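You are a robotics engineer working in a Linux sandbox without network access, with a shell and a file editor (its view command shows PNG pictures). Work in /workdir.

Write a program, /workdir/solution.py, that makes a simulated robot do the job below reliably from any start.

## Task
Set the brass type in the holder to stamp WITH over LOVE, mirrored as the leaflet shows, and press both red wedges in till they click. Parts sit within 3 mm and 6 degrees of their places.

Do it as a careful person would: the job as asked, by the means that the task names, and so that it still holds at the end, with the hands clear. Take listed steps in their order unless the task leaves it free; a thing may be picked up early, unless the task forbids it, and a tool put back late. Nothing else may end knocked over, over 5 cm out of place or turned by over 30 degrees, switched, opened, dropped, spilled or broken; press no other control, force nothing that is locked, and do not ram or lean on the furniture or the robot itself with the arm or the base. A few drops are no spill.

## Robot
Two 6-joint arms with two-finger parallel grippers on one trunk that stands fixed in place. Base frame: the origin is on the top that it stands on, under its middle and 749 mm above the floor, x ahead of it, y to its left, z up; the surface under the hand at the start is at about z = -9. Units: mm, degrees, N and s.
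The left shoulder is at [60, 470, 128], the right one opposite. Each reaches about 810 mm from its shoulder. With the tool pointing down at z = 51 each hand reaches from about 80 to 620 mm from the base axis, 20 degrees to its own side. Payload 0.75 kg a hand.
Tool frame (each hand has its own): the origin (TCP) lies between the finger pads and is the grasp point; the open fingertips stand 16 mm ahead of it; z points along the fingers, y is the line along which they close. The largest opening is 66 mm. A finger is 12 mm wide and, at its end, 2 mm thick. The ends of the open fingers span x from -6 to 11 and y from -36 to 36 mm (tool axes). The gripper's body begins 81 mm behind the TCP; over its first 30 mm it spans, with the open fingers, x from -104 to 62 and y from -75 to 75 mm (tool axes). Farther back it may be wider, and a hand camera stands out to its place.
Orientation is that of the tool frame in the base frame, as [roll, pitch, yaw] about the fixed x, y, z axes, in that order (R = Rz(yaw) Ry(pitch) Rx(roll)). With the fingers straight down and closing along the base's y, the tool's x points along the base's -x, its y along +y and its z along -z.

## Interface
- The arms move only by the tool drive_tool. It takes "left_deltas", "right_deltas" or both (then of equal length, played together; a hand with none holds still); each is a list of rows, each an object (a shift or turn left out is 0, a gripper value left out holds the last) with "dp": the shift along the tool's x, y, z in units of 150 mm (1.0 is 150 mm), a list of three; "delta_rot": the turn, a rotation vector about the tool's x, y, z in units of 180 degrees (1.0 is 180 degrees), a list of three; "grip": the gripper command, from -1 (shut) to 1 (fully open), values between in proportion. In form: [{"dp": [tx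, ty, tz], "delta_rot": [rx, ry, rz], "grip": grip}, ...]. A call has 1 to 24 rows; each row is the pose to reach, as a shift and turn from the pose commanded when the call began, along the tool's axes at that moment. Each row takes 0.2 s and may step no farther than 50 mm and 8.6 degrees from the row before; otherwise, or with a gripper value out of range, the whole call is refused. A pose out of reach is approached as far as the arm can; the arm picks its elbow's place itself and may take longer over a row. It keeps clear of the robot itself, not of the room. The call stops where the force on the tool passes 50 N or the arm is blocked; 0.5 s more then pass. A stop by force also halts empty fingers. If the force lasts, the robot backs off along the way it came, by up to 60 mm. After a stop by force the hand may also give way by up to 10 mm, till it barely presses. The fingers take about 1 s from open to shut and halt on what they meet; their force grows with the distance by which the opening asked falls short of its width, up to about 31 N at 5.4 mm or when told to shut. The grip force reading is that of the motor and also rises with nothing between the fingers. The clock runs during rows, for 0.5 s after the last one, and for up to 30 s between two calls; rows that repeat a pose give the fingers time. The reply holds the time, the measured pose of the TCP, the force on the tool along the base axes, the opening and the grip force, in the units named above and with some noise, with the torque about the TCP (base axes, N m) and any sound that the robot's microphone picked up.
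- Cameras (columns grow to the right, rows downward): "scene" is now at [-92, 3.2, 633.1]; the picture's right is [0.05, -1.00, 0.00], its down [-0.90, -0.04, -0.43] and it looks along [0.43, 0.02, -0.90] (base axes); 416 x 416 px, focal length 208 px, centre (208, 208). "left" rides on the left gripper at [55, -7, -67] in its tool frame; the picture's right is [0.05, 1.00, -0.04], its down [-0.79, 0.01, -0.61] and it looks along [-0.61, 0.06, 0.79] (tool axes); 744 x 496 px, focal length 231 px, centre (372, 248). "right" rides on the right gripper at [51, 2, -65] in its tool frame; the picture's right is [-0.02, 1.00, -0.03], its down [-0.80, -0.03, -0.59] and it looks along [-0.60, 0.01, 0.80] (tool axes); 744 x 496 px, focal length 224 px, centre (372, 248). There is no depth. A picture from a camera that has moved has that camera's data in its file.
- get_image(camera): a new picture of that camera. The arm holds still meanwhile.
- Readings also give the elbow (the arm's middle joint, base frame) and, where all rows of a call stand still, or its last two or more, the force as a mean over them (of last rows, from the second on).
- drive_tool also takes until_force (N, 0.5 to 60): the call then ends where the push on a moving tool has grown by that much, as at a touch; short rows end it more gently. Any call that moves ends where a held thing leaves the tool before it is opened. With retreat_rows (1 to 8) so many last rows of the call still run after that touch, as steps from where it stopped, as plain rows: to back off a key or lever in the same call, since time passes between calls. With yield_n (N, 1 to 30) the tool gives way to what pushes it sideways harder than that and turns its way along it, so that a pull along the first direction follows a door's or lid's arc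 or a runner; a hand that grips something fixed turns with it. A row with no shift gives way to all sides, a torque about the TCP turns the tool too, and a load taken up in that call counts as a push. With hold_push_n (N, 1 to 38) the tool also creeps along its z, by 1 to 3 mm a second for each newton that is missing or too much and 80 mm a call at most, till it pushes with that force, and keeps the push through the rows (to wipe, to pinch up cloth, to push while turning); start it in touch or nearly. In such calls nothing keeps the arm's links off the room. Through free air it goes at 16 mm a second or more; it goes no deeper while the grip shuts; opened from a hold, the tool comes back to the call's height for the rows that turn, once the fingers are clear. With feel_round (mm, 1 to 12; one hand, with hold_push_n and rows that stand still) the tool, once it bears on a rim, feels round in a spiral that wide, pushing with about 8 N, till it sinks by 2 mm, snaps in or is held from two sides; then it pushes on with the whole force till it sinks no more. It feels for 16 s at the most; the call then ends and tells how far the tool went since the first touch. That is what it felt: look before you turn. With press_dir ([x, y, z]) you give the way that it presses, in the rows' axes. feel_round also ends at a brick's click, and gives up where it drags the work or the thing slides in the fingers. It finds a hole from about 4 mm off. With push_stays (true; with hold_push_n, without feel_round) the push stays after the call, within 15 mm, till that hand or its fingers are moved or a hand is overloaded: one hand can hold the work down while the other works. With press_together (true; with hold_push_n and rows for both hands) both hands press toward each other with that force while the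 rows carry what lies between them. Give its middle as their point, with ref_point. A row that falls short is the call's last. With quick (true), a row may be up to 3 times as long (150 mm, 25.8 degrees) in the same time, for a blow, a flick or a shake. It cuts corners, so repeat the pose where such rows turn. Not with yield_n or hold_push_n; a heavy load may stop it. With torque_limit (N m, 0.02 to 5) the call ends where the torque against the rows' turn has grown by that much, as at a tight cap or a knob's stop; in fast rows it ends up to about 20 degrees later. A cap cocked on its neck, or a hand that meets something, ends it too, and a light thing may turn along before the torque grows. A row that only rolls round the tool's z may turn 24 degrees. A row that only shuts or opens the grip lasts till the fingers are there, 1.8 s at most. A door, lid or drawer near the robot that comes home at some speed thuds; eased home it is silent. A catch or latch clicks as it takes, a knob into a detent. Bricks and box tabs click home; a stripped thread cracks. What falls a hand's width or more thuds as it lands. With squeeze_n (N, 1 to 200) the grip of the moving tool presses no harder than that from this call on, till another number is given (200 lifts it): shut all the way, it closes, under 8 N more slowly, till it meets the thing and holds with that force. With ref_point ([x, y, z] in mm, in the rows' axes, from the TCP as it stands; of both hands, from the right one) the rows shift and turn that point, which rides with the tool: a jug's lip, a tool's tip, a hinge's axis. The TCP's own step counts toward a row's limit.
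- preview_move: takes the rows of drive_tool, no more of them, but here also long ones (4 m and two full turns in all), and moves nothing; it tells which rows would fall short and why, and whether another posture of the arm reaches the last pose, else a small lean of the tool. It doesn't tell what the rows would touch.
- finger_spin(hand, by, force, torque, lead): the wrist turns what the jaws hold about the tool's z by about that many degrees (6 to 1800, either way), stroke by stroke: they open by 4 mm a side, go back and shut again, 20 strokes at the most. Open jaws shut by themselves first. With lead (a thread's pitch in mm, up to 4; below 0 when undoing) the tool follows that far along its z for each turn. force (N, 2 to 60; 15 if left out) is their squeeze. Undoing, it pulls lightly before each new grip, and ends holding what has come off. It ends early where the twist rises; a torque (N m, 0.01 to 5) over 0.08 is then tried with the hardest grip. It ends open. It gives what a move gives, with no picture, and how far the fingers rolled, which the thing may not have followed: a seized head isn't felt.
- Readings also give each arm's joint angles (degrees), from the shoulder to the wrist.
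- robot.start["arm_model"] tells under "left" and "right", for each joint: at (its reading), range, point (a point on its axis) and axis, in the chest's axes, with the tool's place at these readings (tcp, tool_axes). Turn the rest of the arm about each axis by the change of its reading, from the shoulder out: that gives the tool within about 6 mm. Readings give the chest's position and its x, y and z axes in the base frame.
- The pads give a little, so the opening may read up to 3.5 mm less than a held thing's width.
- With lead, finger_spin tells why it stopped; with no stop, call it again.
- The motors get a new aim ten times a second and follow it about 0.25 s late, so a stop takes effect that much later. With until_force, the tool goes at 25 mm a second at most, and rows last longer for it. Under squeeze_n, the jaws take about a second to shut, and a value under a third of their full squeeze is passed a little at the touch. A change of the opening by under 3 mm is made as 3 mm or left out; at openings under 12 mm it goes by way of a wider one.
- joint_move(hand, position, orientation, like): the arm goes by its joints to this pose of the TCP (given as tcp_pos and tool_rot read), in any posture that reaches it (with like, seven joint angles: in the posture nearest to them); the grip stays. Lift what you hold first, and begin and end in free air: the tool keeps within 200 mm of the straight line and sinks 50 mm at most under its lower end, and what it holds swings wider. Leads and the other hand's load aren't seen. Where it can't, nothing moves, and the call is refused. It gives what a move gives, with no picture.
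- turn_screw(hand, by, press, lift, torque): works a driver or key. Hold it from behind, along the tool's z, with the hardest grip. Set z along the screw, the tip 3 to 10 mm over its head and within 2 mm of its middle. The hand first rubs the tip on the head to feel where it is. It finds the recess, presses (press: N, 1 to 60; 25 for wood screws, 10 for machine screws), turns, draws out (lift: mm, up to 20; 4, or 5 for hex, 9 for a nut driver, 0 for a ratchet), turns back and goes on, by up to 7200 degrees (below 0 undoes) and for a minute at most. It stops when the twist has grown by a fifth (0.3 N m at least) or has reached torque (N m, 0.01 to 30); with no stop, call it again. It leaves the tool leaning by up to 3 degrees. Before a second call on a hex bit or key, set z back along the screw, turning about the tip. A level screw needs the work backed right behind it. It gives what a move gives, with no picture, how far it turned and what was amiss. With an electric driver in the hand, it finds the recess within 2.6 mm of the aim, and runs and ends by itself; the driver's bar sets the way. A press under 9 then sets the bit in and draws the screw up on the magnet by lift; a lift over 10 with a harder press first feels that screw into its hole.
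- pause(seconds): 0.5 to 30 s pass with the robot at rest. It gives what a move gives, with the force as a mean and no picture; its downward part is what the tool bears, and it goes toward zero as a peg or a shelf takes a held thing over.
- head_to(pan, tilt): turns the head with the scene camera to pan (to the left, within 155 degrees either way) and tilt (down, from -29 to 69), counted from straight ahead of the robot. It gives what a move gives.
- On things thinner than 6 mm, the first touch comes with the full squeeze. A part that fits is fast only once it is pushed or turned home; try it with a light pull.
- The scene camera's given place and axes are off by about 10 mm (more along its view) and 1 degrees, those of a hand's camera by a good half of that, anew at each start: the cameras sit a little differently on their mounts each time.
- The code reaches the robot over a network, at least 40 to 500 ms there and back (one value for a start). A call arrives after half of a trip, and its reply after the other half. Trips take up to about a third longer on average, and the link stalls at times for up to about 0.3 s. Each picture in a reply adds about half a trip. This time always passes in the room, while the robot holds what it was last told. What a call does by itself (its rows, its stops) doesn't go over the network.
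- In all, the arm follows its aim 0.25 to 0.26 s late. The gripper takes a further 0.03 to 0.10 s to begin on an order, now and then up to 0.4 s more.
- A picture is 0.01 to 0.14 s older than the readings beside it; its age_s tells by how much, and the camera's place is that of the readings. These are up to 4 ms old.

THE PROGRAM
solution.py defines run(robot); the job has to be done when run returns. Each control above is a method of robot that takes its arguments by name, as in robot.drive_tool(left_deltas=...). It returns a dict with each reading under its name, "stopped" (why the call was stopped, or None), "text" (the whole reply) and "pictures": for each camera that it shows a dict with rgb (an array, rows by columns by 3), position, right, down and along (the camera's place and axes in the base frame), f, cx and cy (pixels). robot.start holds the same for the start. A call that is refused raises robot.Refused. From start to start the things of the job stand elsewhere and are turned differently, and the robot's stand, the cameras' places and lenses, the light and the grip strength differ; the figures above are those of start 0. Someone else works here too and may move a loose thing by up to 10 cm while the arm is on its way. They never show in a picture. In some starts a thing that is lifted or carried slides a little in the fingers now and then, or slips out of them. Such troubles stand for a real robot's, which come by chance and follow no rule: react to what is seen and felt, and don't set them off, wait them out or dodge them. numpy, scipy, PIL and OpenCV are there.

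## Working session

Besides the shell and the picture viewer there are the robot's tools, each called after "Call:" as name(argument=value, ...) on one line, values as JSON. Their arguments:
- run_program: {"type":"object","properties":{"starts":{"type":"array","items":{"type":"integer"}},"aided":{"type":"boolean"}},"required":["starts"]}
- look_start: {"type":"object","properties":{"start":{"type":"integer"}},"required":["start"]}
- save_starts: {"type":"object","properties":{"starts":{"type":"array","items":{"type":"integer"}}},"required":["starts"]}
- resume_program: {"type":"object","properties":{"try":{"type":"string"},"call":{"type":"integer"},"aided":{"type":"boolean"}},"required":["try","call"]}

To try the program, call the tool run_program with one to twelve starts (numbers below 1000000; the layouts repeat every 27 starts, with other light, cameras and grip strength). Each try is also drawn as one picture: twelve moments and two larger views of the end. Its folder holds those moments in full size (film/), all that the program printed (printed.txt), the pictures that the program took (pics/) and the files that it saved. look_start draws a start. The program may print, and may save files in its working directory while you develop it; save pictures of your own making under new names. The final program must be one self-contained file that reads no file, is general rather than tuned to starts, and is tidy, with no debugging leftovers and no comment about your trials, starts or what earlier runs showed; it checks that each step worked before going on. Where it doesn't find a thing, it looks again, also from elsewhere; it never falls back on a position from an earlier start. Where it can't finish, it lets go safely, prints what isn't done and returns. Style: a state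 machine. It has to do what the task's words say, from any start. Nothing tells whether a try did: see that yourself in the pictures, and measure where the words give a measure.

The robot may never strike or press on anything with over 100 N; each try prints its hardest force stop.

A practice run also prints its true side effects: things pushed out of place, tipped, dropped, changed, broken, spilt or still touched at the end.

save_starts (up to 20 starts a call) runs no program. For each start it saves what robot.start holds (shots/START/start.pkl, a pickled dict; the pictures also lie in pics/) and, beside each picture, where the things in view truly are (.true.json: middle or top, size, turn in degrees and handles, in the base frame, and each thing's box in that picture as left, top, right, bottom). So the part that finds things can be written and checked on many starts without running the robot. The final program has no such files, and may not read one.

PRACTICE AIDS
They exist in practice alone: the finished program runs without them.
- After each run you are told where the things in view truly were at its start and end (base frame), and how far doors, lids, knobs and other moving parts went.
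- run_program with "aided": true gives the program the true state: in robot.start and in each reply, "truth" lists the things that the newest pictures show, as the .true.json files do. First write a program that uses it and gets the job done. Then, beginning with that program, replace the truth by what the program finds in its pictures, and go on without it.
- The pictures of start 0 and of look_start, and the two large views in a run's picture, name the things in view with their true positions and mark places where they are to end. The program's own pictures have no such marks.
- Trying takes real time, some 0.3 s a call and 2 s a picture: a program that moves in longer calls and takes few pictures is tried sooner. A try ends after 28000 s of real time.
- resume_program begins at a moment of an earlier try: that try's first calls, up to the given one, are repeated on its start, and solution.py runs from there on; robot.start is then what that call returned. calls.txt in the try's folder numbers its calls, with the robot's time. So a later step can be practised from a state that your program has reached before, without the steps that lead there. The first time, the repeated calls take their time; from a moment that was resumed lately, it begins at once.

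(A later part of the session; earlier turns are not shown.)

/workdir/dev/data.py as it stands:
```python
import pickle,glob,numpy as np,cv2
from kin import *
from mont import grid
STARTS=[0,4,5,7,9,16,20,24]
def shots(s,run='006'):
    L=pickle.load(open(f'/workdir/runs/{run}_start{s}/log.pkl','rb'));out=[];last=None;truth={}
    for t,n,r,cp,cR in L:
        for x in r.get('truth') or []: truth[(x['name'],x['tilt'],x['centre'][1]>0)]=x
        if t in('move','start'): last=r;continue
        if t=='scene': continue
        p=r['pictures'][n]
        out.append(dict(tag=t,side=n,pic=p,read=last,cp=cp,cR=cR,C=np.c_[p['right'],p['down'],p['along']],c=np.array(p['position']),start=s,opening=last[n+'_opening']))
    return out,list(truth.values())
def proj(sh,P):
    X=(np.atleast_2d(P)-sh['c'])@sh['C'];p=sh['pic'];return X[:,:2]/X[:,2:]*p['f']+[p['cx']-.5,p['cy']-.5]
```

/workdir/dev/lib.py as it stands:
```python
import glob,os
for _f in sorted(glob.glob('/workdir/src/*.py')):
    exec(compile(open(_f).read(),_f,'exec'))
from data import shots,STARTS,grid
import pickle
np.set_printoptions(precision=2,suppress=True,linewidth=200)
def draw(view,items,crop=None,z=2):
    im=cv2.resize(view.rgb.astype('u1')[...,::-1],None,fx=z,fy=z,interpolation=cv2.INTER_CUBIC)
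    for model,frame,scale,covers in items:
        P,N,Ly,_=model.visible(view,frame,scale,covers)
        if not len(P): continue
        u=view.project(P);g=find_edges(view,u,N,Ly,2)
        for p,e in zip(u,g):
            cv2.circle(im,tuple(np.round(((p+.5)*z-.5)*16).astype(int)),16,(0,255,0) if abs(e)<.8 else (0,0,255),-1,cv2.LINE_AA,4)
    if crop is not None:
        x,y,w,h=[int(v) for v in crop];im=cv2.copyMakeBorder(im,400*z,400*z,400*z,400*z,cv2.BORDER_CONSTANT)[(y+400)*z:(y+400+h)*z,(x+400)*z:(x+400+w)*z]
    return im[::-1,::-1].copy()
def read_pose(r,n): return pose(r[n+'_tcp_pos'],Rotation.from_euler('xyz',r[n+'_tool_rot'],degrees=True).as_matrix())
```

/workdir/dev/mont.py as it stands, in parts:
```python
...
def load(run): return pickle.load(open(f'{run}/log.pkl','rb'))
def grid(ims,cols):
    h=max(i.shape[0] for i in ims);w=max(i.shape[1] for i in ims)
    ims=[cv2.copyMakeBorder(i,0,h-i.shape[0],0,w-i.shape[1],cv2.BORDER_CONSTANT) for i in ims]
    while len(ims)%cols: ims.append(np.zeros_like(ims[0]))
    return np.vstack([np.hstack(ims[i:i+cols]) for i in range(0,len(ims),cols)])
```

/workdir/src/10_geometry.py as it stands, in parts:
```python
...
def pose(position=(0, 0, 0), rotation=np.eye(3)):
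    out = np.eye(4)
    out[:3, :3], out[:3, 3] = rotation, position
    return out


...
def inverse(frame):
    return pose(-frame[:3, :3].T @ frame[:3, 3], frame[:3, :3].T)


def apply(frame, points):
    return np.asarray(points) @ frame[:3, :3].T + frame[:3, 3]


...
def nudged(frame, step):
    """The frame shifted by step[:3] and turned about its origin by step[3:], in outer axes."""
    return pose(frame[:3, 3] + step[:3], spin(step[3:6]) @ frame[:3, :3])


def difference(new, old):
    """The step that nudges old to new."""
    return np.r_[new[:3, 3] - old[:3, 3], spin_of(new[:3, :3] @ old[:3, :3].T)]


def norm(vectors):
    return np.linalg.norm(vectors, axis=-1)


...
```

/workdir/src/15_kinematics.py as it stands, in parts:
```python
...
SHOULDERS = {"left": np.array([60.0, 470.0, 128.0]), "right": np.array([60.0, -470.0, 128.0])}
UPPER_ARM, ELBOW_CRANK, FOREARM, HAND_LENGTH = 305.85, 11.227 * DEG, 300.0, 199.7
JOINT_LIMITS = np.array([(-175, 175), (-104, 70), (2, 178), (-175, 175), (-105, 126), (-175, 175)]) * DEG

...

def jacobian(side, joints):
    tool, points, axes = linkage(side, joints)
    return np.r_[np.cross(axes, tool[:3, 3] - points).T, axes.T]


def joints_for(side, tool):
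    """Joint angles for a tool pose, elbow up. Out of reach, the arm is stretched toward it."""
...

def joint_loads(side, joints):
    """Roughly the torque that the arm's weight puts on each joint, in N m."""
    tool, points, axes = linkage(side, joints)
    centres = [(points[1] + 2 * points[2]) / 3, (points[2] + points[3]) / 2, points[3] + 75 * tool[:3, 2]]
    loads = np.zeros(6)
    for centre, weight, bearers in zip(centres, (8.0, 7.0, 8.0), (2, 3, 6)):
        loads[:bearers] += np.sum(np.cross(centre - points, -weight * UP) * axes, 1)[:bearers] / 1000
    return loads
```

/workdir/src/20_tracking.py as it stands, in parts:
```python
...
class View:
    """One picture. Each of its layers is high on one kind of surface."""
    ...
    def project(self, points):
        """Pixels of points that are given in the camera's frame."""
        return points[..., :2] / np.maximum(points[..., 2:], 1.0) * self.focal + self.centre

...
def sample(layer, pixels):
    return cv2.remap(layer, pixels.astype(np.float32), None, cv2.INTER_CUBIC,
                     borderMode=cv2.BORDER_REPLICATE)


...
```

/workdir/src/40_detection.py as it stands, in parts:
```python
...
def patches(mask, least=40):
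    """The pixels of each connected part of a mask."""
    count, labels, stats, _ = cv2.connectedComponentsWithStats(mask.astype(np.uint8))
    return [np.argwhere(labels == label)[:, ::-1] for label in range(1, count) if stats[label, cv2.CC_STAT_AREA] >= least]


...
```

```bash
cd /workdir && df -h . | tail -1; du -sh runs; ls runs/006_start0/pics | head -5; head -5 runs/006_start0/calls.txt | cut -c1-200; cat runs/006_start0/pics/$(ls runs/006_start0/pics | grep json | grep -v true | sed -n 4p)
cat > src/45_overview.py <<'E'

# ------------------------------------------------------------ the table, seen by the head camera

MAP_CELL = 5.0
MAP_CORNER = np.array([-100.0, -900.0])
MAP_POINTS = np.dstack(np.mgrid[0:240, 0:360]) * MAP_CELL + MAP_CORNER


def disc(diameter):
    return cv2.getStructuringElement(cv2.MORPH_ELLIPSE, (int(diameter / MAP_CELL) | 1,) * 2)


def reshaped(mask, *steps):
    """A mask on the map after these (operation, diameter) steps."""
    for operation, diameter in steps:
        mask = cv2.morphologyEx(mask.astype(np.uint8), operation, disc(diameter))
    return mask > 0


def hull_mask(points):
    cells = np.round((points - MAP_CORNER) / MAP_CELL)[:, ::-1].astype(np.int32)
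    return cv2.fillConvexPoly(np.zeros(MAP_POINTS.shape[:2], np.uint8), cv2.convexHull(cells), 1) > 0


def map_patches(mask, least):
    return [cells[:, ::-1] * MAP_CELL + MAP_CORNER for cells in patches(mask, least / MAP_CELL ** 2)]


def look_up(grid, corner, cell, points):
    cells = np.clip(np.round((points - corner) / cell).astype(int), 0, np.array(grid.shape) - 1)
    return grid[tuple(np.moveaxis(cells, -1, 0))]


class Overview:
    """Where the holder, the trays, red spots, bare table and tall things are, to some 20 mm."""

    def __init__(self, view):
        ground = np.dstack([MAP_POINTS, np.zeros(MAP_POINTS.shape[:2])])
        plan = sample(view.rgb, view.project(apply(inverse(view.pose), ground)))
        logs = np.log(np.maximum(cv2.GaussianBlur(plan, (0, 0), 0.8), 0) + 8)
        colour = logs - logs[..., 1:2] * (1, 0, 1)
        x, y = MAP_POINTS[..., 0], np.abs(MAP_POINTS[..., 1])
        redder, lighter, bluer = cv2.split(colour - np.median(colour[(x > 60) & (x < 420) & (y < 180)], 0))
        table = (np.abs(redder - 0.02) < 0.15) & (np.abs(bluer) < 0.12) & (lighter < 0.3) & (lighter > -0.9)
        self.bare = reshaped(table, (cv2.MORPH_CLOSE, 10), (cv2.MORPH_OPEN, 20))
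        top = hull_mask(max(map_patches(self.bare, 0), key=len))
        wood = reshaped(top & (redder > 0.3) & (redder - bluer > 0.35), (cv2.MORPH_OPEN, 70))
        self.trays = [cv2.boxPoints(cv2.minAreaRect(patch.astype(np.float32))) for patch in map_patches(wood, 25000)]
        red = top & (redder > 0.8) & (redder + 2 * bluer > 1.0)
        self.red_spots = [patch.mean(0) for patch in map_patches(red, 120)]
        low = reshaped(wood, (cv2.MORPH_CLOSE, 50)) | reshaped(red, (cv2.MORPH_DILATE, 20))
        for tray in self.trays:
            low |= hull_mask(tray) & (redder - bluer > 0.3)
        other = reshaped(~table & ~low, (cv2.MORPH_OPEN, 25), (cv2.MORPH_CLOSE, 15))
        self.holder = self.find_holder(other & (lighter > -0.7), top & (x > 120) & (x < 550) & (y < 300))
        other &= ~hull_mask(box((-65, 75), (-105, 105), (0,))[:, :2] + self.holder)
        robot = (norm(MAP_POINTS) < 90) | (x < 200) & (y > 335)
        self.columns = self.find_columns(view.pose[:3, 3], other, top & ~robot)

    @staticmethod
    def find_holder(other, allowed):
        inner, outer = (cv2.blur(other.astype(np.float32), size) for size in ((31, 19), (49, 35)))
        return MAP_POINTS.reshape(-1, 2)[np.argmax((1.4 * inner - outer) * allowed)]

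    @staticmethod
    def find_columns(eye, other, allowed):
        """Seen from above, a tall thing is a streak that runs from its foot away from the camera."""
        columns = []
        ranges = np.arange(100, 1300, MAP_CELL)
        inland = reshaped(allowed, (cv2.MORPH_ERODE, 50))
        for angle in np.arange(-85, 85, 0.7) * DEG:
            line = eye[:2] + ranges[:, None] * (np.cos(angle), np.sin(angle))
            covered = np.r_[False, look_up(other, MAP_CORNER, MAP_CELL, line[:-1]), False]
            for first, last in np.flatnonzero(np.diff(covered)).reshape(-1, 2):
                height = eye[2] * (1 - (ranges[first] + 25) / ranges[last])
                if height > 50 and look_up(inland, MAP_CORNER, MAP_CELL, line[first]):
                    columns += [(*spot, min(height + 15, 300)) for spot in line[first:first + 8]]
        return np.array(columns).reshape(-1, 3)
E
cd dev; cat > sc2.py <<'E'
from lib import *
import json,sys
def show(p,T):
    v=View(p);o=Overview(v)
    im=sample(v.rgb,v.project(apply(inverse(v.pose),np.dstack([MAP_POINTS,0*MAP_POINTS[...,0]])))).clip(0,255).astype('u1')[...,::-1].copy()
    im[o.bare]=im[o.bare]*.7
    c=lambda p:tuple(np.round((np.array(p[:2])-MAP_CORNER)/MAP_CELL)[::-1].astype(int).tolist())
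    for t in o.trays: cv2.polylines(im,[np.array([c(p) for p in t])],True,(255,0,0))
    for p in o.columns: cv2.circle(im,c(p),0,(0,int(255-p[2]*.85),255),-1)
    for p in o.red_spots: cv2.circle(im,c(p),5,(255,255,0))
    cv2.circle(im,c(o.holder),3,(255,0,255),-1)
    return im[::-1,::-1][70:,50:-50],o
if __name__=='__main__':
    ims=[]
    for s in range(27):
        ims.append(show(pickle.load(open(f'../shots/{s}/start.pkl','rb'))['pictures']['scene'],None)[0])
    cv2.imwrite('../v/a.png',grid(ims,6))
E
python3 sc2.py
```

```text
/dev/vda        252G  2.1G   80G   3% /
526M	runs
000_left.json
000_left.png
000_right.json
000_right.png
000_scene.json
1 1.5 s drive_tool
2 3.6 s drive_tool
3 5.4 s drive_tool
4 5.6 s get_image
5 7.5 s drive_tool
{"position": [254.8, 334.4, 238.9], "right": [-0.0368, 0.9985, 0.0415], "down": [0.8954, 0.0145, 0.445], "along": [0.4437, 0.0536, -0.8946], "f": 230.9, "cx": 372.0, "cy": 248.0, "age_s": 0.042}
```

View /workdir/v/a.png

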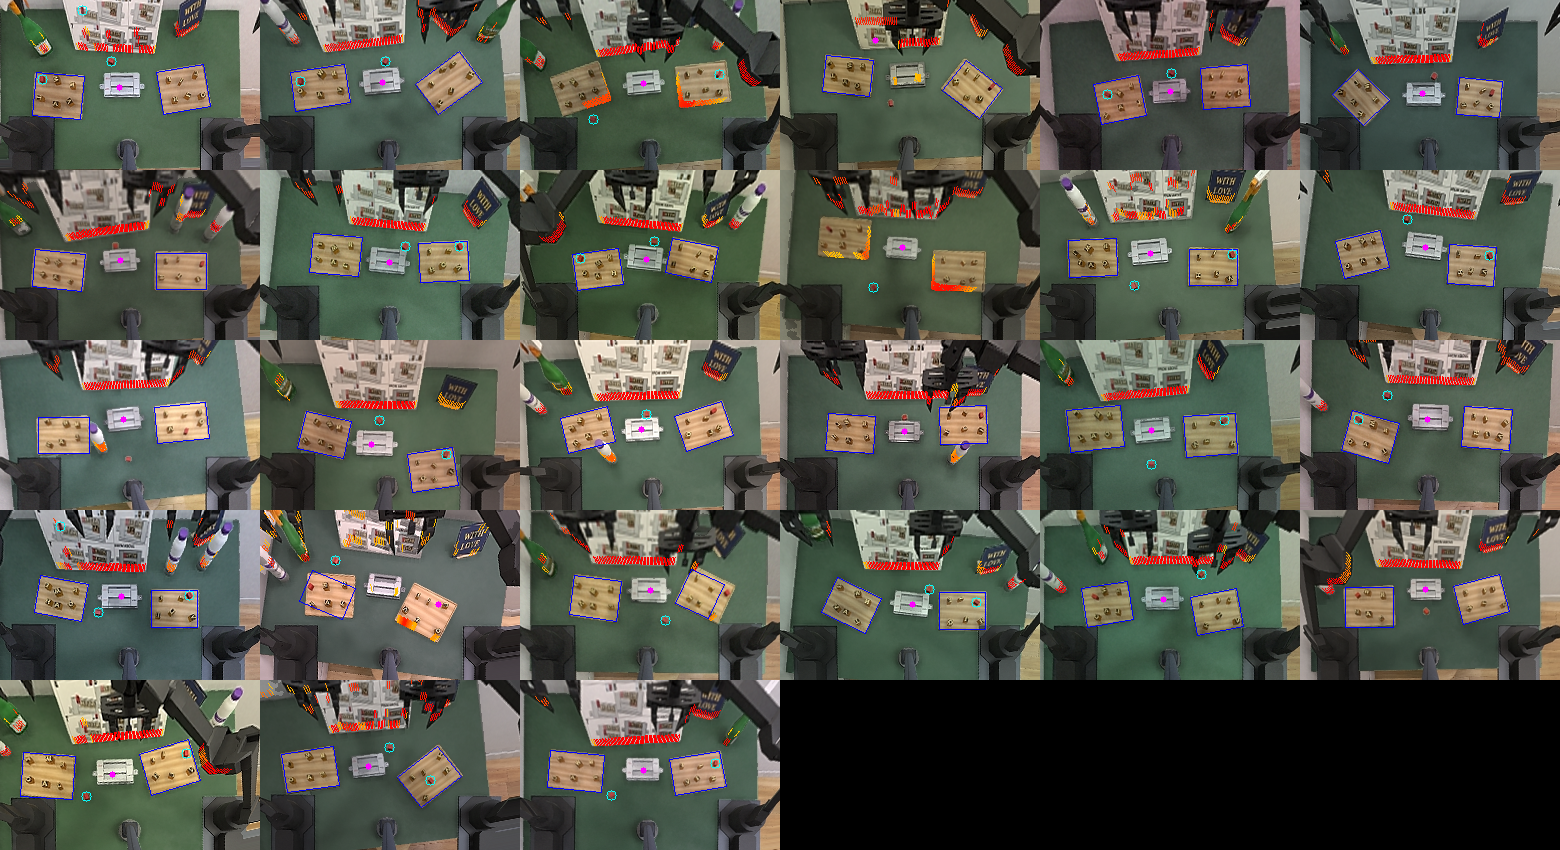

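Call:
save_starts(starts=[40,41,42,43,44,45,46,47,48,49,50,51,52,53,54,55,56,57,58,59])

```text
shots/40: start.pkl, pics/000_scene.true.json, pics/000_right.true.json, pics/000_left.true.json
shots/41: start.pkl, pics/000_scene.true.json, pics/000_right.true.json, pics/000_left.true.json
shots/42: start.pkl, pics/000_scene.true.json, pics/000_right.true.json, pics/000_left.true.json
shots/43: start.pkl, pics/000_scene.true.json, pics/000_right.true.json, pics/000_left.true.json
shots/44: start.pkl, pics/000_scene.true.json, pics/000_right.true.json, pics/000_left.true.json
shots/45: start.pkl, pics/000_scene.true.json, pics/000_right.true.json, pics/000_left.true.json
shots/46: start.pkl, pics/000_scene.true.json, pics/000_right.true.json, pics/000_left.true.json
shots/47: start.pkl, pics/000_scene.true.json, pics/000_right.true.json, pics/000_left.true.json
shots/48: start.pkl, pics/000_scene.true.json, pics/000_right.true.json, pics/000_left.true.json
shots/49: start.pkl, pics/000_scene.true.json, pics/000_right.true.json, pics/000_left.true.json
shots/50: start.pkl, pics/000_scene.true.json, pics/000_right.true.json, pics/000_left.true.json
shots/51: start.pkl, pics/000_scene.true.json, pics/000_right.true.json, pics/000_left.true.json
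shots/52: start.pkl, pics/000_scene.true.json, pics/000_right.true.json, pics/000_left.true.json
shots/53: start.pkl, pics/000_scene.true.json, pics/000_right.true.json, pics/000_left.true.json
shots/54: start.pkl, pics/000_scene.true.json, pics/000_right.true.json, pics/000_left.true.json
shots/55: start.pkl, pics/000_scene.true.json, pics/000_right.true.json, pics/000_left.true.json
shots/56: start.pkl, pics/000_scene.true.json, pics/000_right.true.json, pics/000_left.true.json
shots/57: start.pkl, pics/000_scene.true.json, pics/000_right.true.json, pics/000_left.true.json
shots/58: start.pkl, pics/000_scene.true.json, pics/000_right.true.json, pics/000_left.true.json
shots/59: start.pkl, pics/000_scene.true.json, pics/000_right.true.json, pics/000_left.true.json
```

Call:
save_starts(starts=[60,61,62,63,64,65,66,67,68,69,70,71,72,73,74,75,76,77,78,79])

```text
shots/60: start.pkl, pics/000_scene.true.json, pics/000_right.true.json, pics/000_left.true.json
shots/61: start.pkl, pics/000_scene.true.json, pics/000_right.true.json, pics/000_left.true.json
shots/62: start.pkl, pics/000_scene.true.json, pics/000_right.true.json, pics/000_left.true.json
shots/63: start.pkl, pics/000_scene.true.json, pics/000_right.true.json, pics/000_left.true.json
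shots/64: start.pkl, pics/000_scene.true.json, pics/000_right.true.json, pics/000_left.true.json
shots/65: start.pkl, pics/000_scene.true.json, pics/000_right.true.json, pics/000_left.true.json
shots/66: start.pkl, pics/000_scene.true.json, pics/000_right.true.json, pics/000_left.true.json
shots/67: start.pkl, pics/000_scene.true.json, pics/000_right.true.json, pics/000_left.true.json
shots/68: start.pkl, pics/000_scene.true.json, pics/000_right.true.json, pics/000_left.true.json
shots/69: start.pkl, pics/000_scene.true.json, pics/000_right.true.json, pics/000_left.true.json
shots/70: start.pkl, pics/000_scene.true.json, pics/000_right.true.json, pics/000_left.true.json
shots/71: start.pkl, pics/000_scene.true.json, pics/000_right.true.json, pics/000_left.true.json
shots/72: start.pkl, pics/000_scene.true.json, pics/000_right.true.json, pics/000_left.true.json
shots/73: start.pkl, pics/000_scene.true.json, pics/000_right.true.json, pics/000_left.true.json
shots/74: start.pkl, pics/000_scene.true.json, pics/000_right.true.json, pics/000_left.true.json
shots/75: start.pkl, pics/000_scene.true.json, pics/000_right.true.json, pics/000_left.true.json
shots/76: start.pkl, pics/000_scene.true.json, pics/000_right.true.json, pics/000_left.true.json
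shots/77: start.pkl, pics/000_scene.true.json, pics/000_right.true.json, pics/000_left.true.json
shots/78: start.pkl, pics/000_scene.true.json, pics/000_right.true.json, pics/000_left.true.json
shots/79: start.pkl, pics/000_scene.true.json, pics/000_right.true.json, pics/000_left.true.json
```

```bash
cd /workdir/dev; cat > sc3.py <<'E'
from lib import *
import json
rows=[];ims=[]
for s in range(80):
    v=View(pickle.load(open(f'../shots/{s}/start.pkl','rb'))['pictures']['scene']);T=json.load(open(f'../shots/{s}/pics/000_scene.true.json'))['things']
    plan=sample(v.rgb,v.project(apply(inverse(v.pose),np.dstack([MAP_POINTS,0*MAP_POINTS[...,0]]))))
    logs=np.log(np.maximum(cv2.GaussianBlur(plan,(0,0),.8),0)+8);col=logs-logs[...,1:2]*(1,0,1)
    x,y=MAP_POINTS[...,0],abs(MAP_POINTS[...,1]);z=(x>60)&(x<420)&(y<180);tab=np.median(col[(x>50)&(x<170)&(y<330)],0)
    near=lambda c,r:norm(MAP_POINTS-c[:2])<r
    wood=np.median(np.concatenate([col[near(t['centre'],80)] for t in T if 'tray' in t['name']]),0)
    zz=(x>200)&(x<400)&(y<120);m=plan.min(2);wh=np.median(col[zz&(m>np.percentile(m[zz],85))],0)
    reds=[(lambda c:c[c[:,0].argmax()])(col[near(t['centre'],30)]) for t in T if t['tilt']==90]
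    rows.append(np.r_[s,tab,wh-tab,wood-tab,(reds[0] if reds else np.nan)-tab,np.exp(wh[1])-8,np.exp(wood[0]+wood[1])-8])
    ims.append(plan[::-1,::-1,::-1][90:225,70:-70].clip(0,255).astype('u1'))
R=np.array(rows);print('s table(3) white(3) wood(3) red(3) whiteG woodR');print(np.nanpercentile(R,[0,5,25,50,75,95,100],axis=0))
o=np.r_[np.argsort(R[:,7])[:6],np.argsort(R[:,10])[:4],np.argsort(-R[:,13])[:2],np.argsort(R[:,13])[:2],np.argsort(R[:,5])[:3],np.argsort(-R[:,9])[:4]];print(R[o])
cv2.imwrite('../v/a.png',grid([ims[i] for i in o],7))
E
python3 sc3.py
```

```text
s table(3) white(3) wood(3) red(3) whiteG woodR
[[  0.    -0.38   4.56  -0.43   0.13   0.08   0.03   0.32  -0.22  -0.3    0.79  -1.33  -0.2  129.35 108.49]
 [  3.95  -0.31   4.72  -0.34   0.15   0.16   0.09   0.34  -0.16  -0.24   0.86  -1.11  -0.09 146.45 136.8 ]
 [ 19.75  -0.25   4.82  -0.24   0.17   0.25   0.13   0.36  -0.    -0.17   1.01  -0.77   0.04 167.11 155.01]
 [ 39.5   -0.21   4.94  -0.2    0.2    0.32   0.18   0.39   0.06  -0.13   1.08  -0.66   0.1  178.03 168.62]
 [ 59.25  -0.17   5.01  -0.14   0.22   0.37   0.21   0.42   0.15  -0.08   1.14  -0.56   0.17 192.55 181.17]
 [ 75.05  -0.14   5.11  -0.06   0.26   0.45   0.26   0.46   0.24  -0.01   1.26  -0.44   0.26 219.32 206.84]
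 [ 79.    -0.08   5.27  -0.03   0.31   0.46   0.32   0.5    0.29   0.03   1.32  -0.31   0.34 239.34 230.63]]
[[  9.    -0.15   4.81  -0.27   0.14   0.35   0.19   0.32   0.04  -0.09   1.12  -0.89   0.22 166.08 142.21]
 [ 69.    -0.24   4.85  -0.12   0.16   0.34   0.07   0.32   0.27  -0.22   0.96  -0.75   0.09 173.18 174.58]
 [ 46.    -0.19   5.05  -0.23   0.14   0.28   0.21   0.33   0.14  -0.07   0.86  -0.61   0.01 198.83 199.79]
 [ 54.    -0.18   4.94  -0.12   0.13   0.33   0.13   0.33   0.04  -0.16   0.93  -0.76   0.07 185.76 161.29]
 [ 29.    -0.14   5.26  -0.13   0.16   0.2    0.09   0.34  -0.07  -0.28   1.07  -0.85  -0.2  226.02 212.45]
 [  6.    -0.13   4.76  -0.19   0.17   0.34   0.18   0.34   0.29  -0.07   0.98  -0.56   0.04 156.27 185.94]
 [ 72.    -0.15   4.85  -0.2    0.2    0.21   0.1    0.4    0.1   -0.26   0.79  -0.41  -0.   149.89 175.04]
 [ 45.    -0.21   4.87  -0.21   0.18   0.31   0.18   0.35   0.12  -0.05   0.82  -0.31   0.13 169.72 161.64]
 [  3.    -0.19   4.95  -0.22   0.18   0.21   0.11   0.35  -0.03  -0.17   0.85  -0.56   0.11 166.67 155.24]
 [ 46.    -0.19   5.05  -0.23   0.14   0.28   0.21   0.33   0.14  -0.07   0.86  -0.61   0.01 198.83 199.79]
 [ 14.    -0.19   5.09  -0.17   0.21   0.42   0.14   0.42   0.05  -0.11   1.1   -0.65   0.04 239.34 206.69]
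 [ 29.    -0.14   5.26  -0.13   0.16   0.2    0.09   0.34  -0.07  -0.28   1.07  -0.85  -0.2  226.02 212.45]
 [ 79.    -0.28   4.8   -0.19   0.21   0.12   0.13   0.38   0.21  -0.16   1.17  -1.13   0.07 129.35 158.02]
 [  4.    -0.1    4.69  -0.09   0.21   0.26   0.16   0.43   0.07  -0.17   1.12  -1.11   0.15 133.   154.61]
 [ 42.    -0.25   5.11  -0.35   0.22   0.08   0.24   0.4    0.04  -0.01   0.99  -0.63   0.2  171.52 191.75]
 [  7.    -0.3    5.08  -0.22   0.23   0.1    0.21   0.43  -0.05  -0.11   1.24  -0.81   0.18 170.94 166.23]
 [ 79.    -0.28   4.8   -0.19   0.21   0.12   0.13   0.38   0.21  -0.16   1.17  -1.13   0.07 129.35 158.02]
 [ 77.    -0.28   4.77  -0.26   0.22   0.45   0.24   0.4    0.2    0.03   1.05  -0.56   0.17 177.03 153.89]
 [  2.    -0.25   4.87  -0.29   0.2    0.37   0.25   0.37   0.05   0.03   1.13  -0.87   0.34 180.7  146.63]
 [  8.    -0.27   4.8   -0.4    0.21   0.36   0.32   0.45   0.2    0.     1.12  -0.65   0.13 166.81 169.66]
 [  0.    -0.24   5.08  -0.24   0.23   0.28   0.3    0.45  -0.11  -0.     1.2   -0.72   0.26 204.73 170.31]]
```

View /workdir/v/a.png

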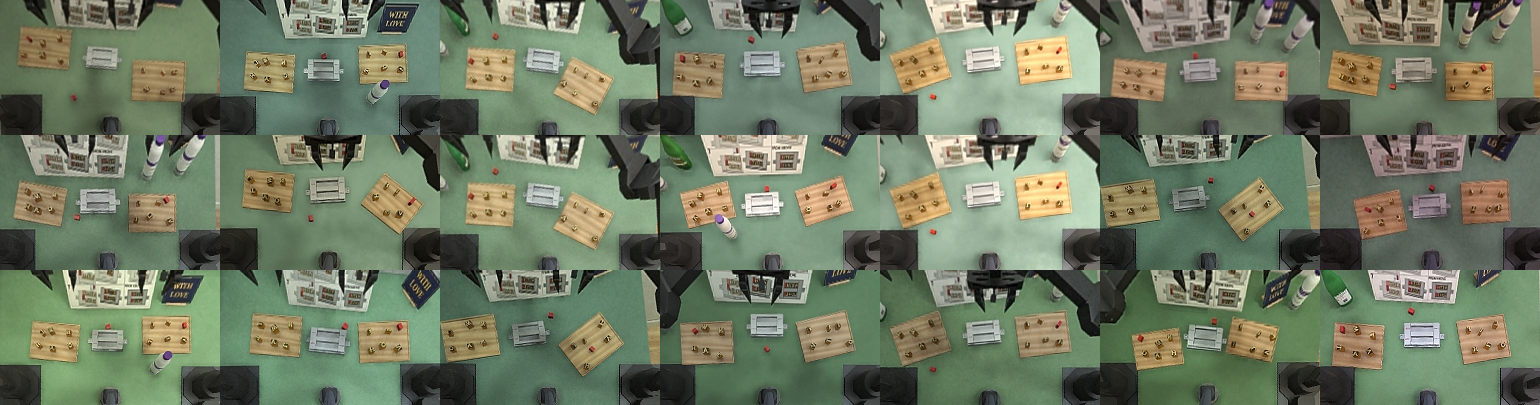

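```bash
cd /workdir && python3 - <<'E'
p='src/45_overview.py';s=open(p).read()
a=s.index('    def __init__(self, view):');b=s.index('    @staticmethod\n    def find_columns')
s=s[:a]+'''    def __init__(self, view):
        x, y = MAP_POINTS[..., 0], np.abs(MAP_POINTS[..., 1])
        grey, brown, lighter = self.mixture(view, (x > 50) & (x < 200) & (y < 300), (x > 50) & (x < 520) & (y < 400))
        table = (np.abs(grey) < 0.55 - 0.5 * lighter.clip(0)) & (np.abs(brown) < 0.4) & (lighter > -0.7)
        self.bare = reshaped(table, (cv2.MORPH_OPEN, 20))
        top = hull_mask(np.concatenate(map_patches(reshaped(table & (x < 700) & (y < 650), (cv2.MORPH_OPEN, 50)), 8000)))
        wood = reshaped(top & (brown > 0.5), (cv2.MORPH_CLOSE, 15), (cv2.MORPH_OPEN, 70))
        self.trays = [cv2.boxPoints(cv2.minAreaRect(patch.astype(np.float32))) for patch in map_patches(wood, 25000)]
        red = top & (grey > 0.7) & (brown > 0.8) & (grey + brown > 2.1)
        self.red_spots = [patch.mean(0) for patch in map_patches(red, 120)]
        low = reshaped(wood, (cv2.MORPH_CLOSE, 40)) | reshaped(red, (cv2.MORPH_DILATE, 15))
        other = reshaped(~table & ~low, (cv2.MORPH_CLOSE, 10), (cv2.MORPH_OPEN, 25), (cv2.MORPH_CLOSE, 20))
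        metal = other & (grey > 0.2) & (lighter > -0.7)
        self.holder = self.find_holder(metal, top & (x > 120) & (x < 550) & (y < 300))
        other &= ~hull_mask(box((-72, 80), (-110, 110), (0,))[:, :2] + self.holder)
        robot = (norm(MAP_POINTS) < 70) | (x < 180) & (y > 345)
        self.columns = self.find_columns(view.pose[:3, 3], other, top & ~robot)

    @staticmethod
    def mixture(view, mostly_table, work):
        """Each map cell's tint as shares of grey and of the trays' brown in the table's colour,
        and its brightness against the table's."""
        ground = np.dstack([MAP_POINTS, np.zeros(MAP_POINTS.shape[:2])])
        plan = sample(view.rgb, view.project(apply(inverse(view.pose), ground)))
        logs = np.log(cv2.GaussianBlur(plan, (0, 0), 0.8).clip(0) + 8)
        colour = logs - logs[..., 1:2] * (1, 0, 1)
        colour -= np.median(colour[mostly_table], 0)
        tints = colour[work & (colour[..., 1] > -0.35)][:, ::2]
        kinds = np.array([(0, 0), (0.2, 0.17), (0.39, -0.13)])
        for _ in range(3):
            nearest = np.argmin(norm(tints[:, None] - kinds), 1)
            kinds = np.array([np.median(np.r_[tints[nearest == kind], kinds[kind:kind + 1]], 0) for kind in range(3)])
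        shares = (colour[..., ::2] - kinds[0]) @ np.linalg.inv(kinds[1:] - kinds[0])
        return shares[..., 0], shares[..., 1], colour[..., 1]

    @staticmethod
    def find_holder(metal, allowed):
        inner, outer = (cv2.blur(metal.astype(np.float32), size) for size in ((33, 21), (49, 35)))
        return MAP_POINTS.reshape(-1, 2)[np.argmax((1.2 * inner - outer) * allowed)]

'''+s[b:]
open(p,'w').write(s)
E
cd dev; sed -i 's/for s in range(27):/for s in [9,69,46,54,29,6,72,45,3,14,79,4,42,7,77,2,8,0,19,20,12,15,10,25]:/' sc2.py; python3 sc2.py
cat > sc4.py <<'E'
from sc2 import *
H={}
for s in range(80):
    T=json.load(open(f'../shots/{s}/pics/000_scene.true.json'))['things'];im,o=show(pickle.load(open(f'../shots/{s}/start.pkl','rb'))['pictures']['scene'],T);m=[]
    H.setdefault(s%27,[]).append(o.holder)
    if len(o.trays)!=2: m.append(f'trays{len(o.trays)}')
    for t in T:
        c=np.array(t['centre'][:2])
        if 'tray' in t['name'] and min([norm(k.mean(0)-c) for k in o.trays]+[999])>35: m.append(f"tray {min([norm(k.mean(0)-c) for k in o.trays]+[999]):.0f}")
        if 'wedge' in t['name'] and min([norm(k-c) for k in o.red_spots]+[999])>50: m.append(f'wedge{t["tilt"]}')
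        if 'bottle' in t['name'] and c[0]<450 and abs(c[1])<450:
            k=o.columns[norm(o.columns[:,:2]-c)<50]
            if not len(k) or k[:,2].max()<t['foot_top_z'][1]-10: m.append(f"{t['name']} {c} {k[:,2].max() if len(k) else None}")
    if m: print(s,m)
print({k:np.array(v).astype(int).tolist() for k,v in H.items()})
E
python3 sc4.py
```

```text
4 ['wedge90']
5 ['wedge90']
8 ['wedge90', 'wedge0']
9 ['wedge0']
12 ['wedge90']
16 ['wedge90']
18 ['wedge90']
22 ['wedge0']
23 ['wedge0']
36 ['wedge0']
38 ['wedge0']
39 ['tray 36']
42 ['wedge0']
43 ['wedge90']
46 ['wedge0']
49 ['wedge0']
50 ['wedge90']
53 ['wedge0']
58 ['wedge90']
64 ['wedge90', 'wedge0']
65 ['wedge90', 'wedge0']
67 ['wedge90']
69 ['wedge90']
72 ['wedge90']
77 ['wedge90', 'wedge0']
{0: [[315, 30], [310, 30], [320, 35]], 1: [[335, 35], [325, 40], [335, 25]], 2: [[335, 30], [350, 30], [345, 20]], 3: [[365, 15], [355, 20], [335, 5]], 4: [[285, 5], [270, 10], [290, 10]], 5: [[265, 25], [280, 30], [280, 30]], 6: [[295, 45], [275, 45], [285, 55]], 7: [[290, 5], [280, 5], [305, 5]], 8: [[305, 20], [305, 0], [285, 10]], 9: [[360, 35], [345, 30], [365, 50]], 10: [[335, 100], [315, 105], [340, 100]], 11: [[365, 25], [375, 35], [360, 20]], 12: [[355, 25], [390, 50], [355, 40]], 13: [[230, 85], [230, 90], [215, 50]], 14: [[295, 40], [310, 75], [300, 60]], 15: [[290, 25], [295, 10], [295, 30]], 16: [[295, 80], [275, 75], [280, 55]], 17: [[350, -10], [345, -35], [320, 0]], 18: [[320, 40], [310, 50], [310, 80]], 19: [[365, 25], [345, 30], [380, 30]], 20: [[340, -5], [320, -15], [340, -25]], 21: [[280, -10], [260, -20], [280, -25]], 22: [[305, 35], [300, 35], [320, 50]], 23: [[350, 15], [355, 20], [370, 10]], 24: [[280, 70], [280, 80], [280, 60]], 25: [[320, 105], [310, 70], [330, 105]], 26: [[300, 35], [315, 35]]}
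```

View /workdir/v/a.png

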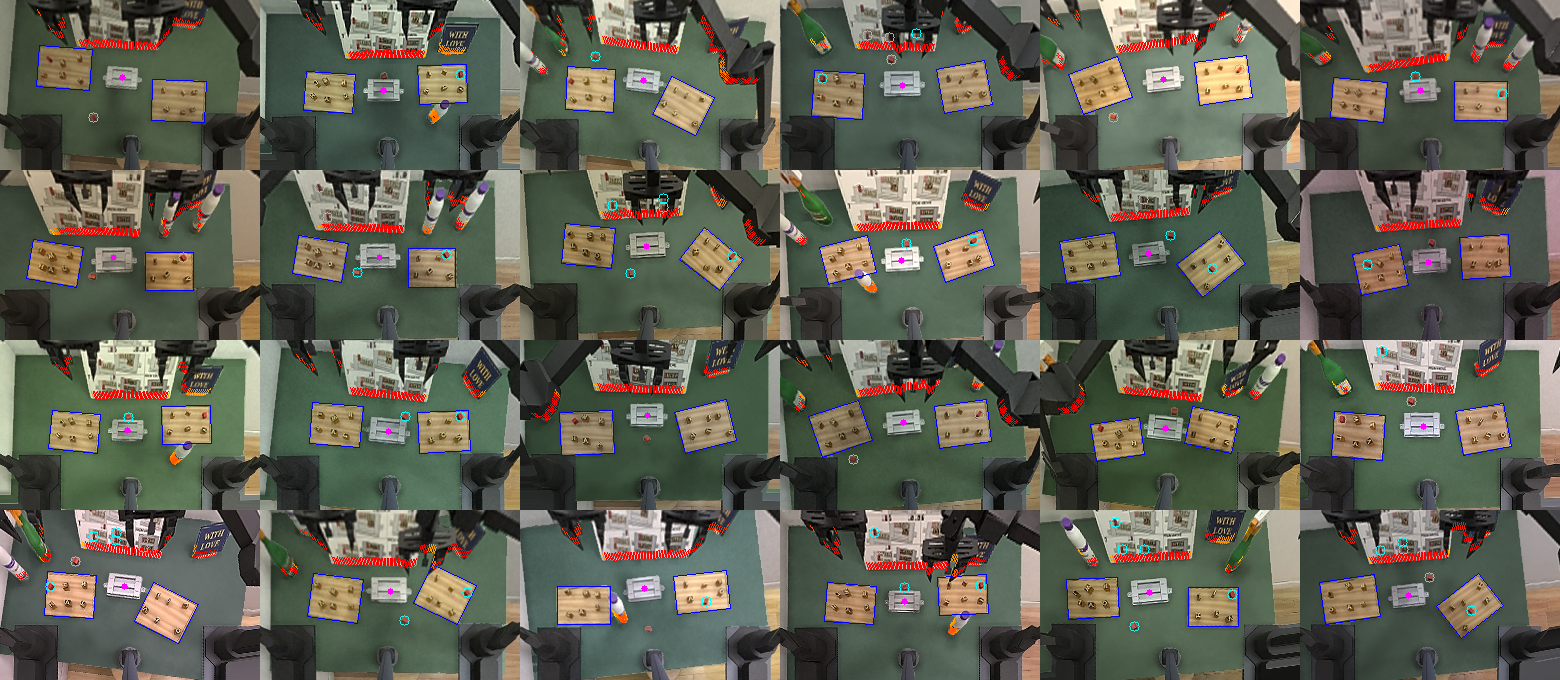

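```bash
cd /workdir && python3 - <<'E'
p='src/45_overview.py';s=open(p).read()
s=s.replace('''        self.red_spots = [patch.mean(0) for patch in map_patches(red, 120)]
''','')
s=s.replace('''        robot = (norm(MAP''','''        amid_clutter = cv2.blur(other.astype(np.float32), (17, 17)) > 0.45
        self.red_spots = [patch.mean(0) for patch in map_patches(red & ~amid_clutter, 40)]
        robot = (norm(MAP''')
s=s.replace("(grey > 0.7) & (brown > 0.8) & (grey + brown > 2.1)","(grey > 0.6) & (brown > 0.7) & (grey + brown > 1.9)")
open(p,'w').write(s)

p='src/15_kinematics.py';s=open(p).read()
a=s.index('def jacobian');b=s.index('def joint_loads')
s=s[:a]+'''def joints_for(side, tools):
    """Joint angles for one or many tool poses, elbow up. Out of reach, the arm is stretched out."""
    wrist = tools[..., :3, 3] - tools[..., :3, 2] * HAND_LENGTH - SHOULDERS[side]
    waist = np.arctan2(wrist[..., 1], wrist[..., 0])
    bend = np.arccos(np.clip((norm(wrist) ** 2 - UPPER_ARM ** 2 - FOREARM ** 2) / (2 * UPPER_ARM * FOREARM), -1, 1))
    upper = (np.arctan2(norm(wrist[..., :2]), wrist[..., 2])
             - np.arctan2(FOREARM * np.sin(bend), UPPER_ARM + FOREARM * np.cos(bend)))
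    hand = Rotation.from_euler("ZY", np.stack([waist, upper + bend], -1)).inv().as_matrix() @ tools[..., :3, :3]
    return np.stack([waist, upper - ELBOW_CRANK, bend + ELBOW_CRANK, np.arctan2(hand[..., 1, 2], hand[..., 0, 2]),
                     np.arccos(np.clip(hand[..., 2, 2], -1, 1)), np.arctan2(hand[..., 2, 1], -hand[..., 2, 0])], -1)


'''+s[b:]
s=s.replace('''JOINT_LIMITS''','''FINGERTIPS = pose((3.4, 0, 16))
JOINT_LIMITS''',1)
open(p,'w').write(s)
E
cd dev && python3 sc4.py | head -n -1; cat > lag0.py <<'E'
from lib import *
D=[]
for s in STARTS:
    L=pickle.load(open(f'../runs/006_start{s}/log.pkl','rb'));prev={}
    for t,n,r,cp,cR in L:
        if t!='move': continue
        q=joints_for(n,read_pose(r,n));c=joints_for(n,pose(cp,cR))
        if n in prev and c[2]>35*DEG:
            p=prev[n];b=nudged(pose(cp,cR),.08*difference(p,pose(cp,cR)));d=(c-joints_for(n,b))/DEG
            D.append((s,n=='left',(q-c)/DEG,d,joint_loads(n,q)))
        prev[n]=pose(cp,cR)
E=np.array([d[2] for d in D]);Dr=np.array([d[3] for d in D]);Ld=np.array([d[4] for d in D]);key=np.array([d[0]*2+d[1] for d in D])
for j in range(6):
    for sg in (1,-1):
        m=Dr[:,j]*sg>.15;A=np.c_[Ld[m,j],abs(Ld[m,j])*(j in(3,4)),key[m,None]==np.unique(key)];z=np.linalg.lstsq(A,E[m,j],rcond=1e-4)[0]
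        print(j,sg,m.sum(),'slope',z[:2].round(3),'const',z[2:].mean().round(2),'+-',z[2:].std().round(2),'res',(E[m,j]-A@z).std().round(2),'load',Ld[m,j].mean().round(2))
E
python3 lag0.py
```

```text
5 ['wedge90']
8 ['wedge0']
18 ['wedge90']
38 ['wedge0']
39 ['tray 36']
43 ['wedge90']
46 ['wedge0']
50 ['wedge90']
58 ['wedge90']
65 ['wedge90', 'wedge0']
67 ['wedge90']
69 ['wedge90']
72 ['wedge90']
77 ['wedge0']
0 1 123 slope [0. 0.] const -0.15 +- 0.28 res 0.32 load 0.0
0 -1 127 slope [0. 0.] const -0.25 +- 0.72 res 1.42 load 0.0
1 1 118 slope [-0.07  0.  ] const -0.1 +- 0.75 res 1.01 load 6.06
1 -1 153 slope [-0.14  0.  ] const 1.16 +- 1.05 res 2.31 load 5.38
2 1 139 slope [ 3.1 -0. ] const -8.7 +- 2.06 res 2.47 load 3.01
2 -1 117 slope [1.39 0.  ] const -3.5 +- 1.07 res 1.55 load 3.11
3 1 118 slope [ 0.95 -0.92] const -0.02 +- 0.38 res 0.33 load -0.05
3 -1 125 slope [-3.48  6.45] const -0.23 +- 0.38 res 0.41 load 0.04
4 1 138 slope [-6.76 -5.07] const -0.65 +- 0.69 res 1.07 load -0.09
4 -1 144 slope [-0.51  0.5 ] const -0.02 +- 0.54 res 0.79 load -0.03
5 1 140 slope [ 0. -0.] const -1.22 +- 2.49 res 2.82 load -0.0
5 -1 133 slope [-0. -0.] const -0.91 +- 2.68 res 3.29 load 0.0
```

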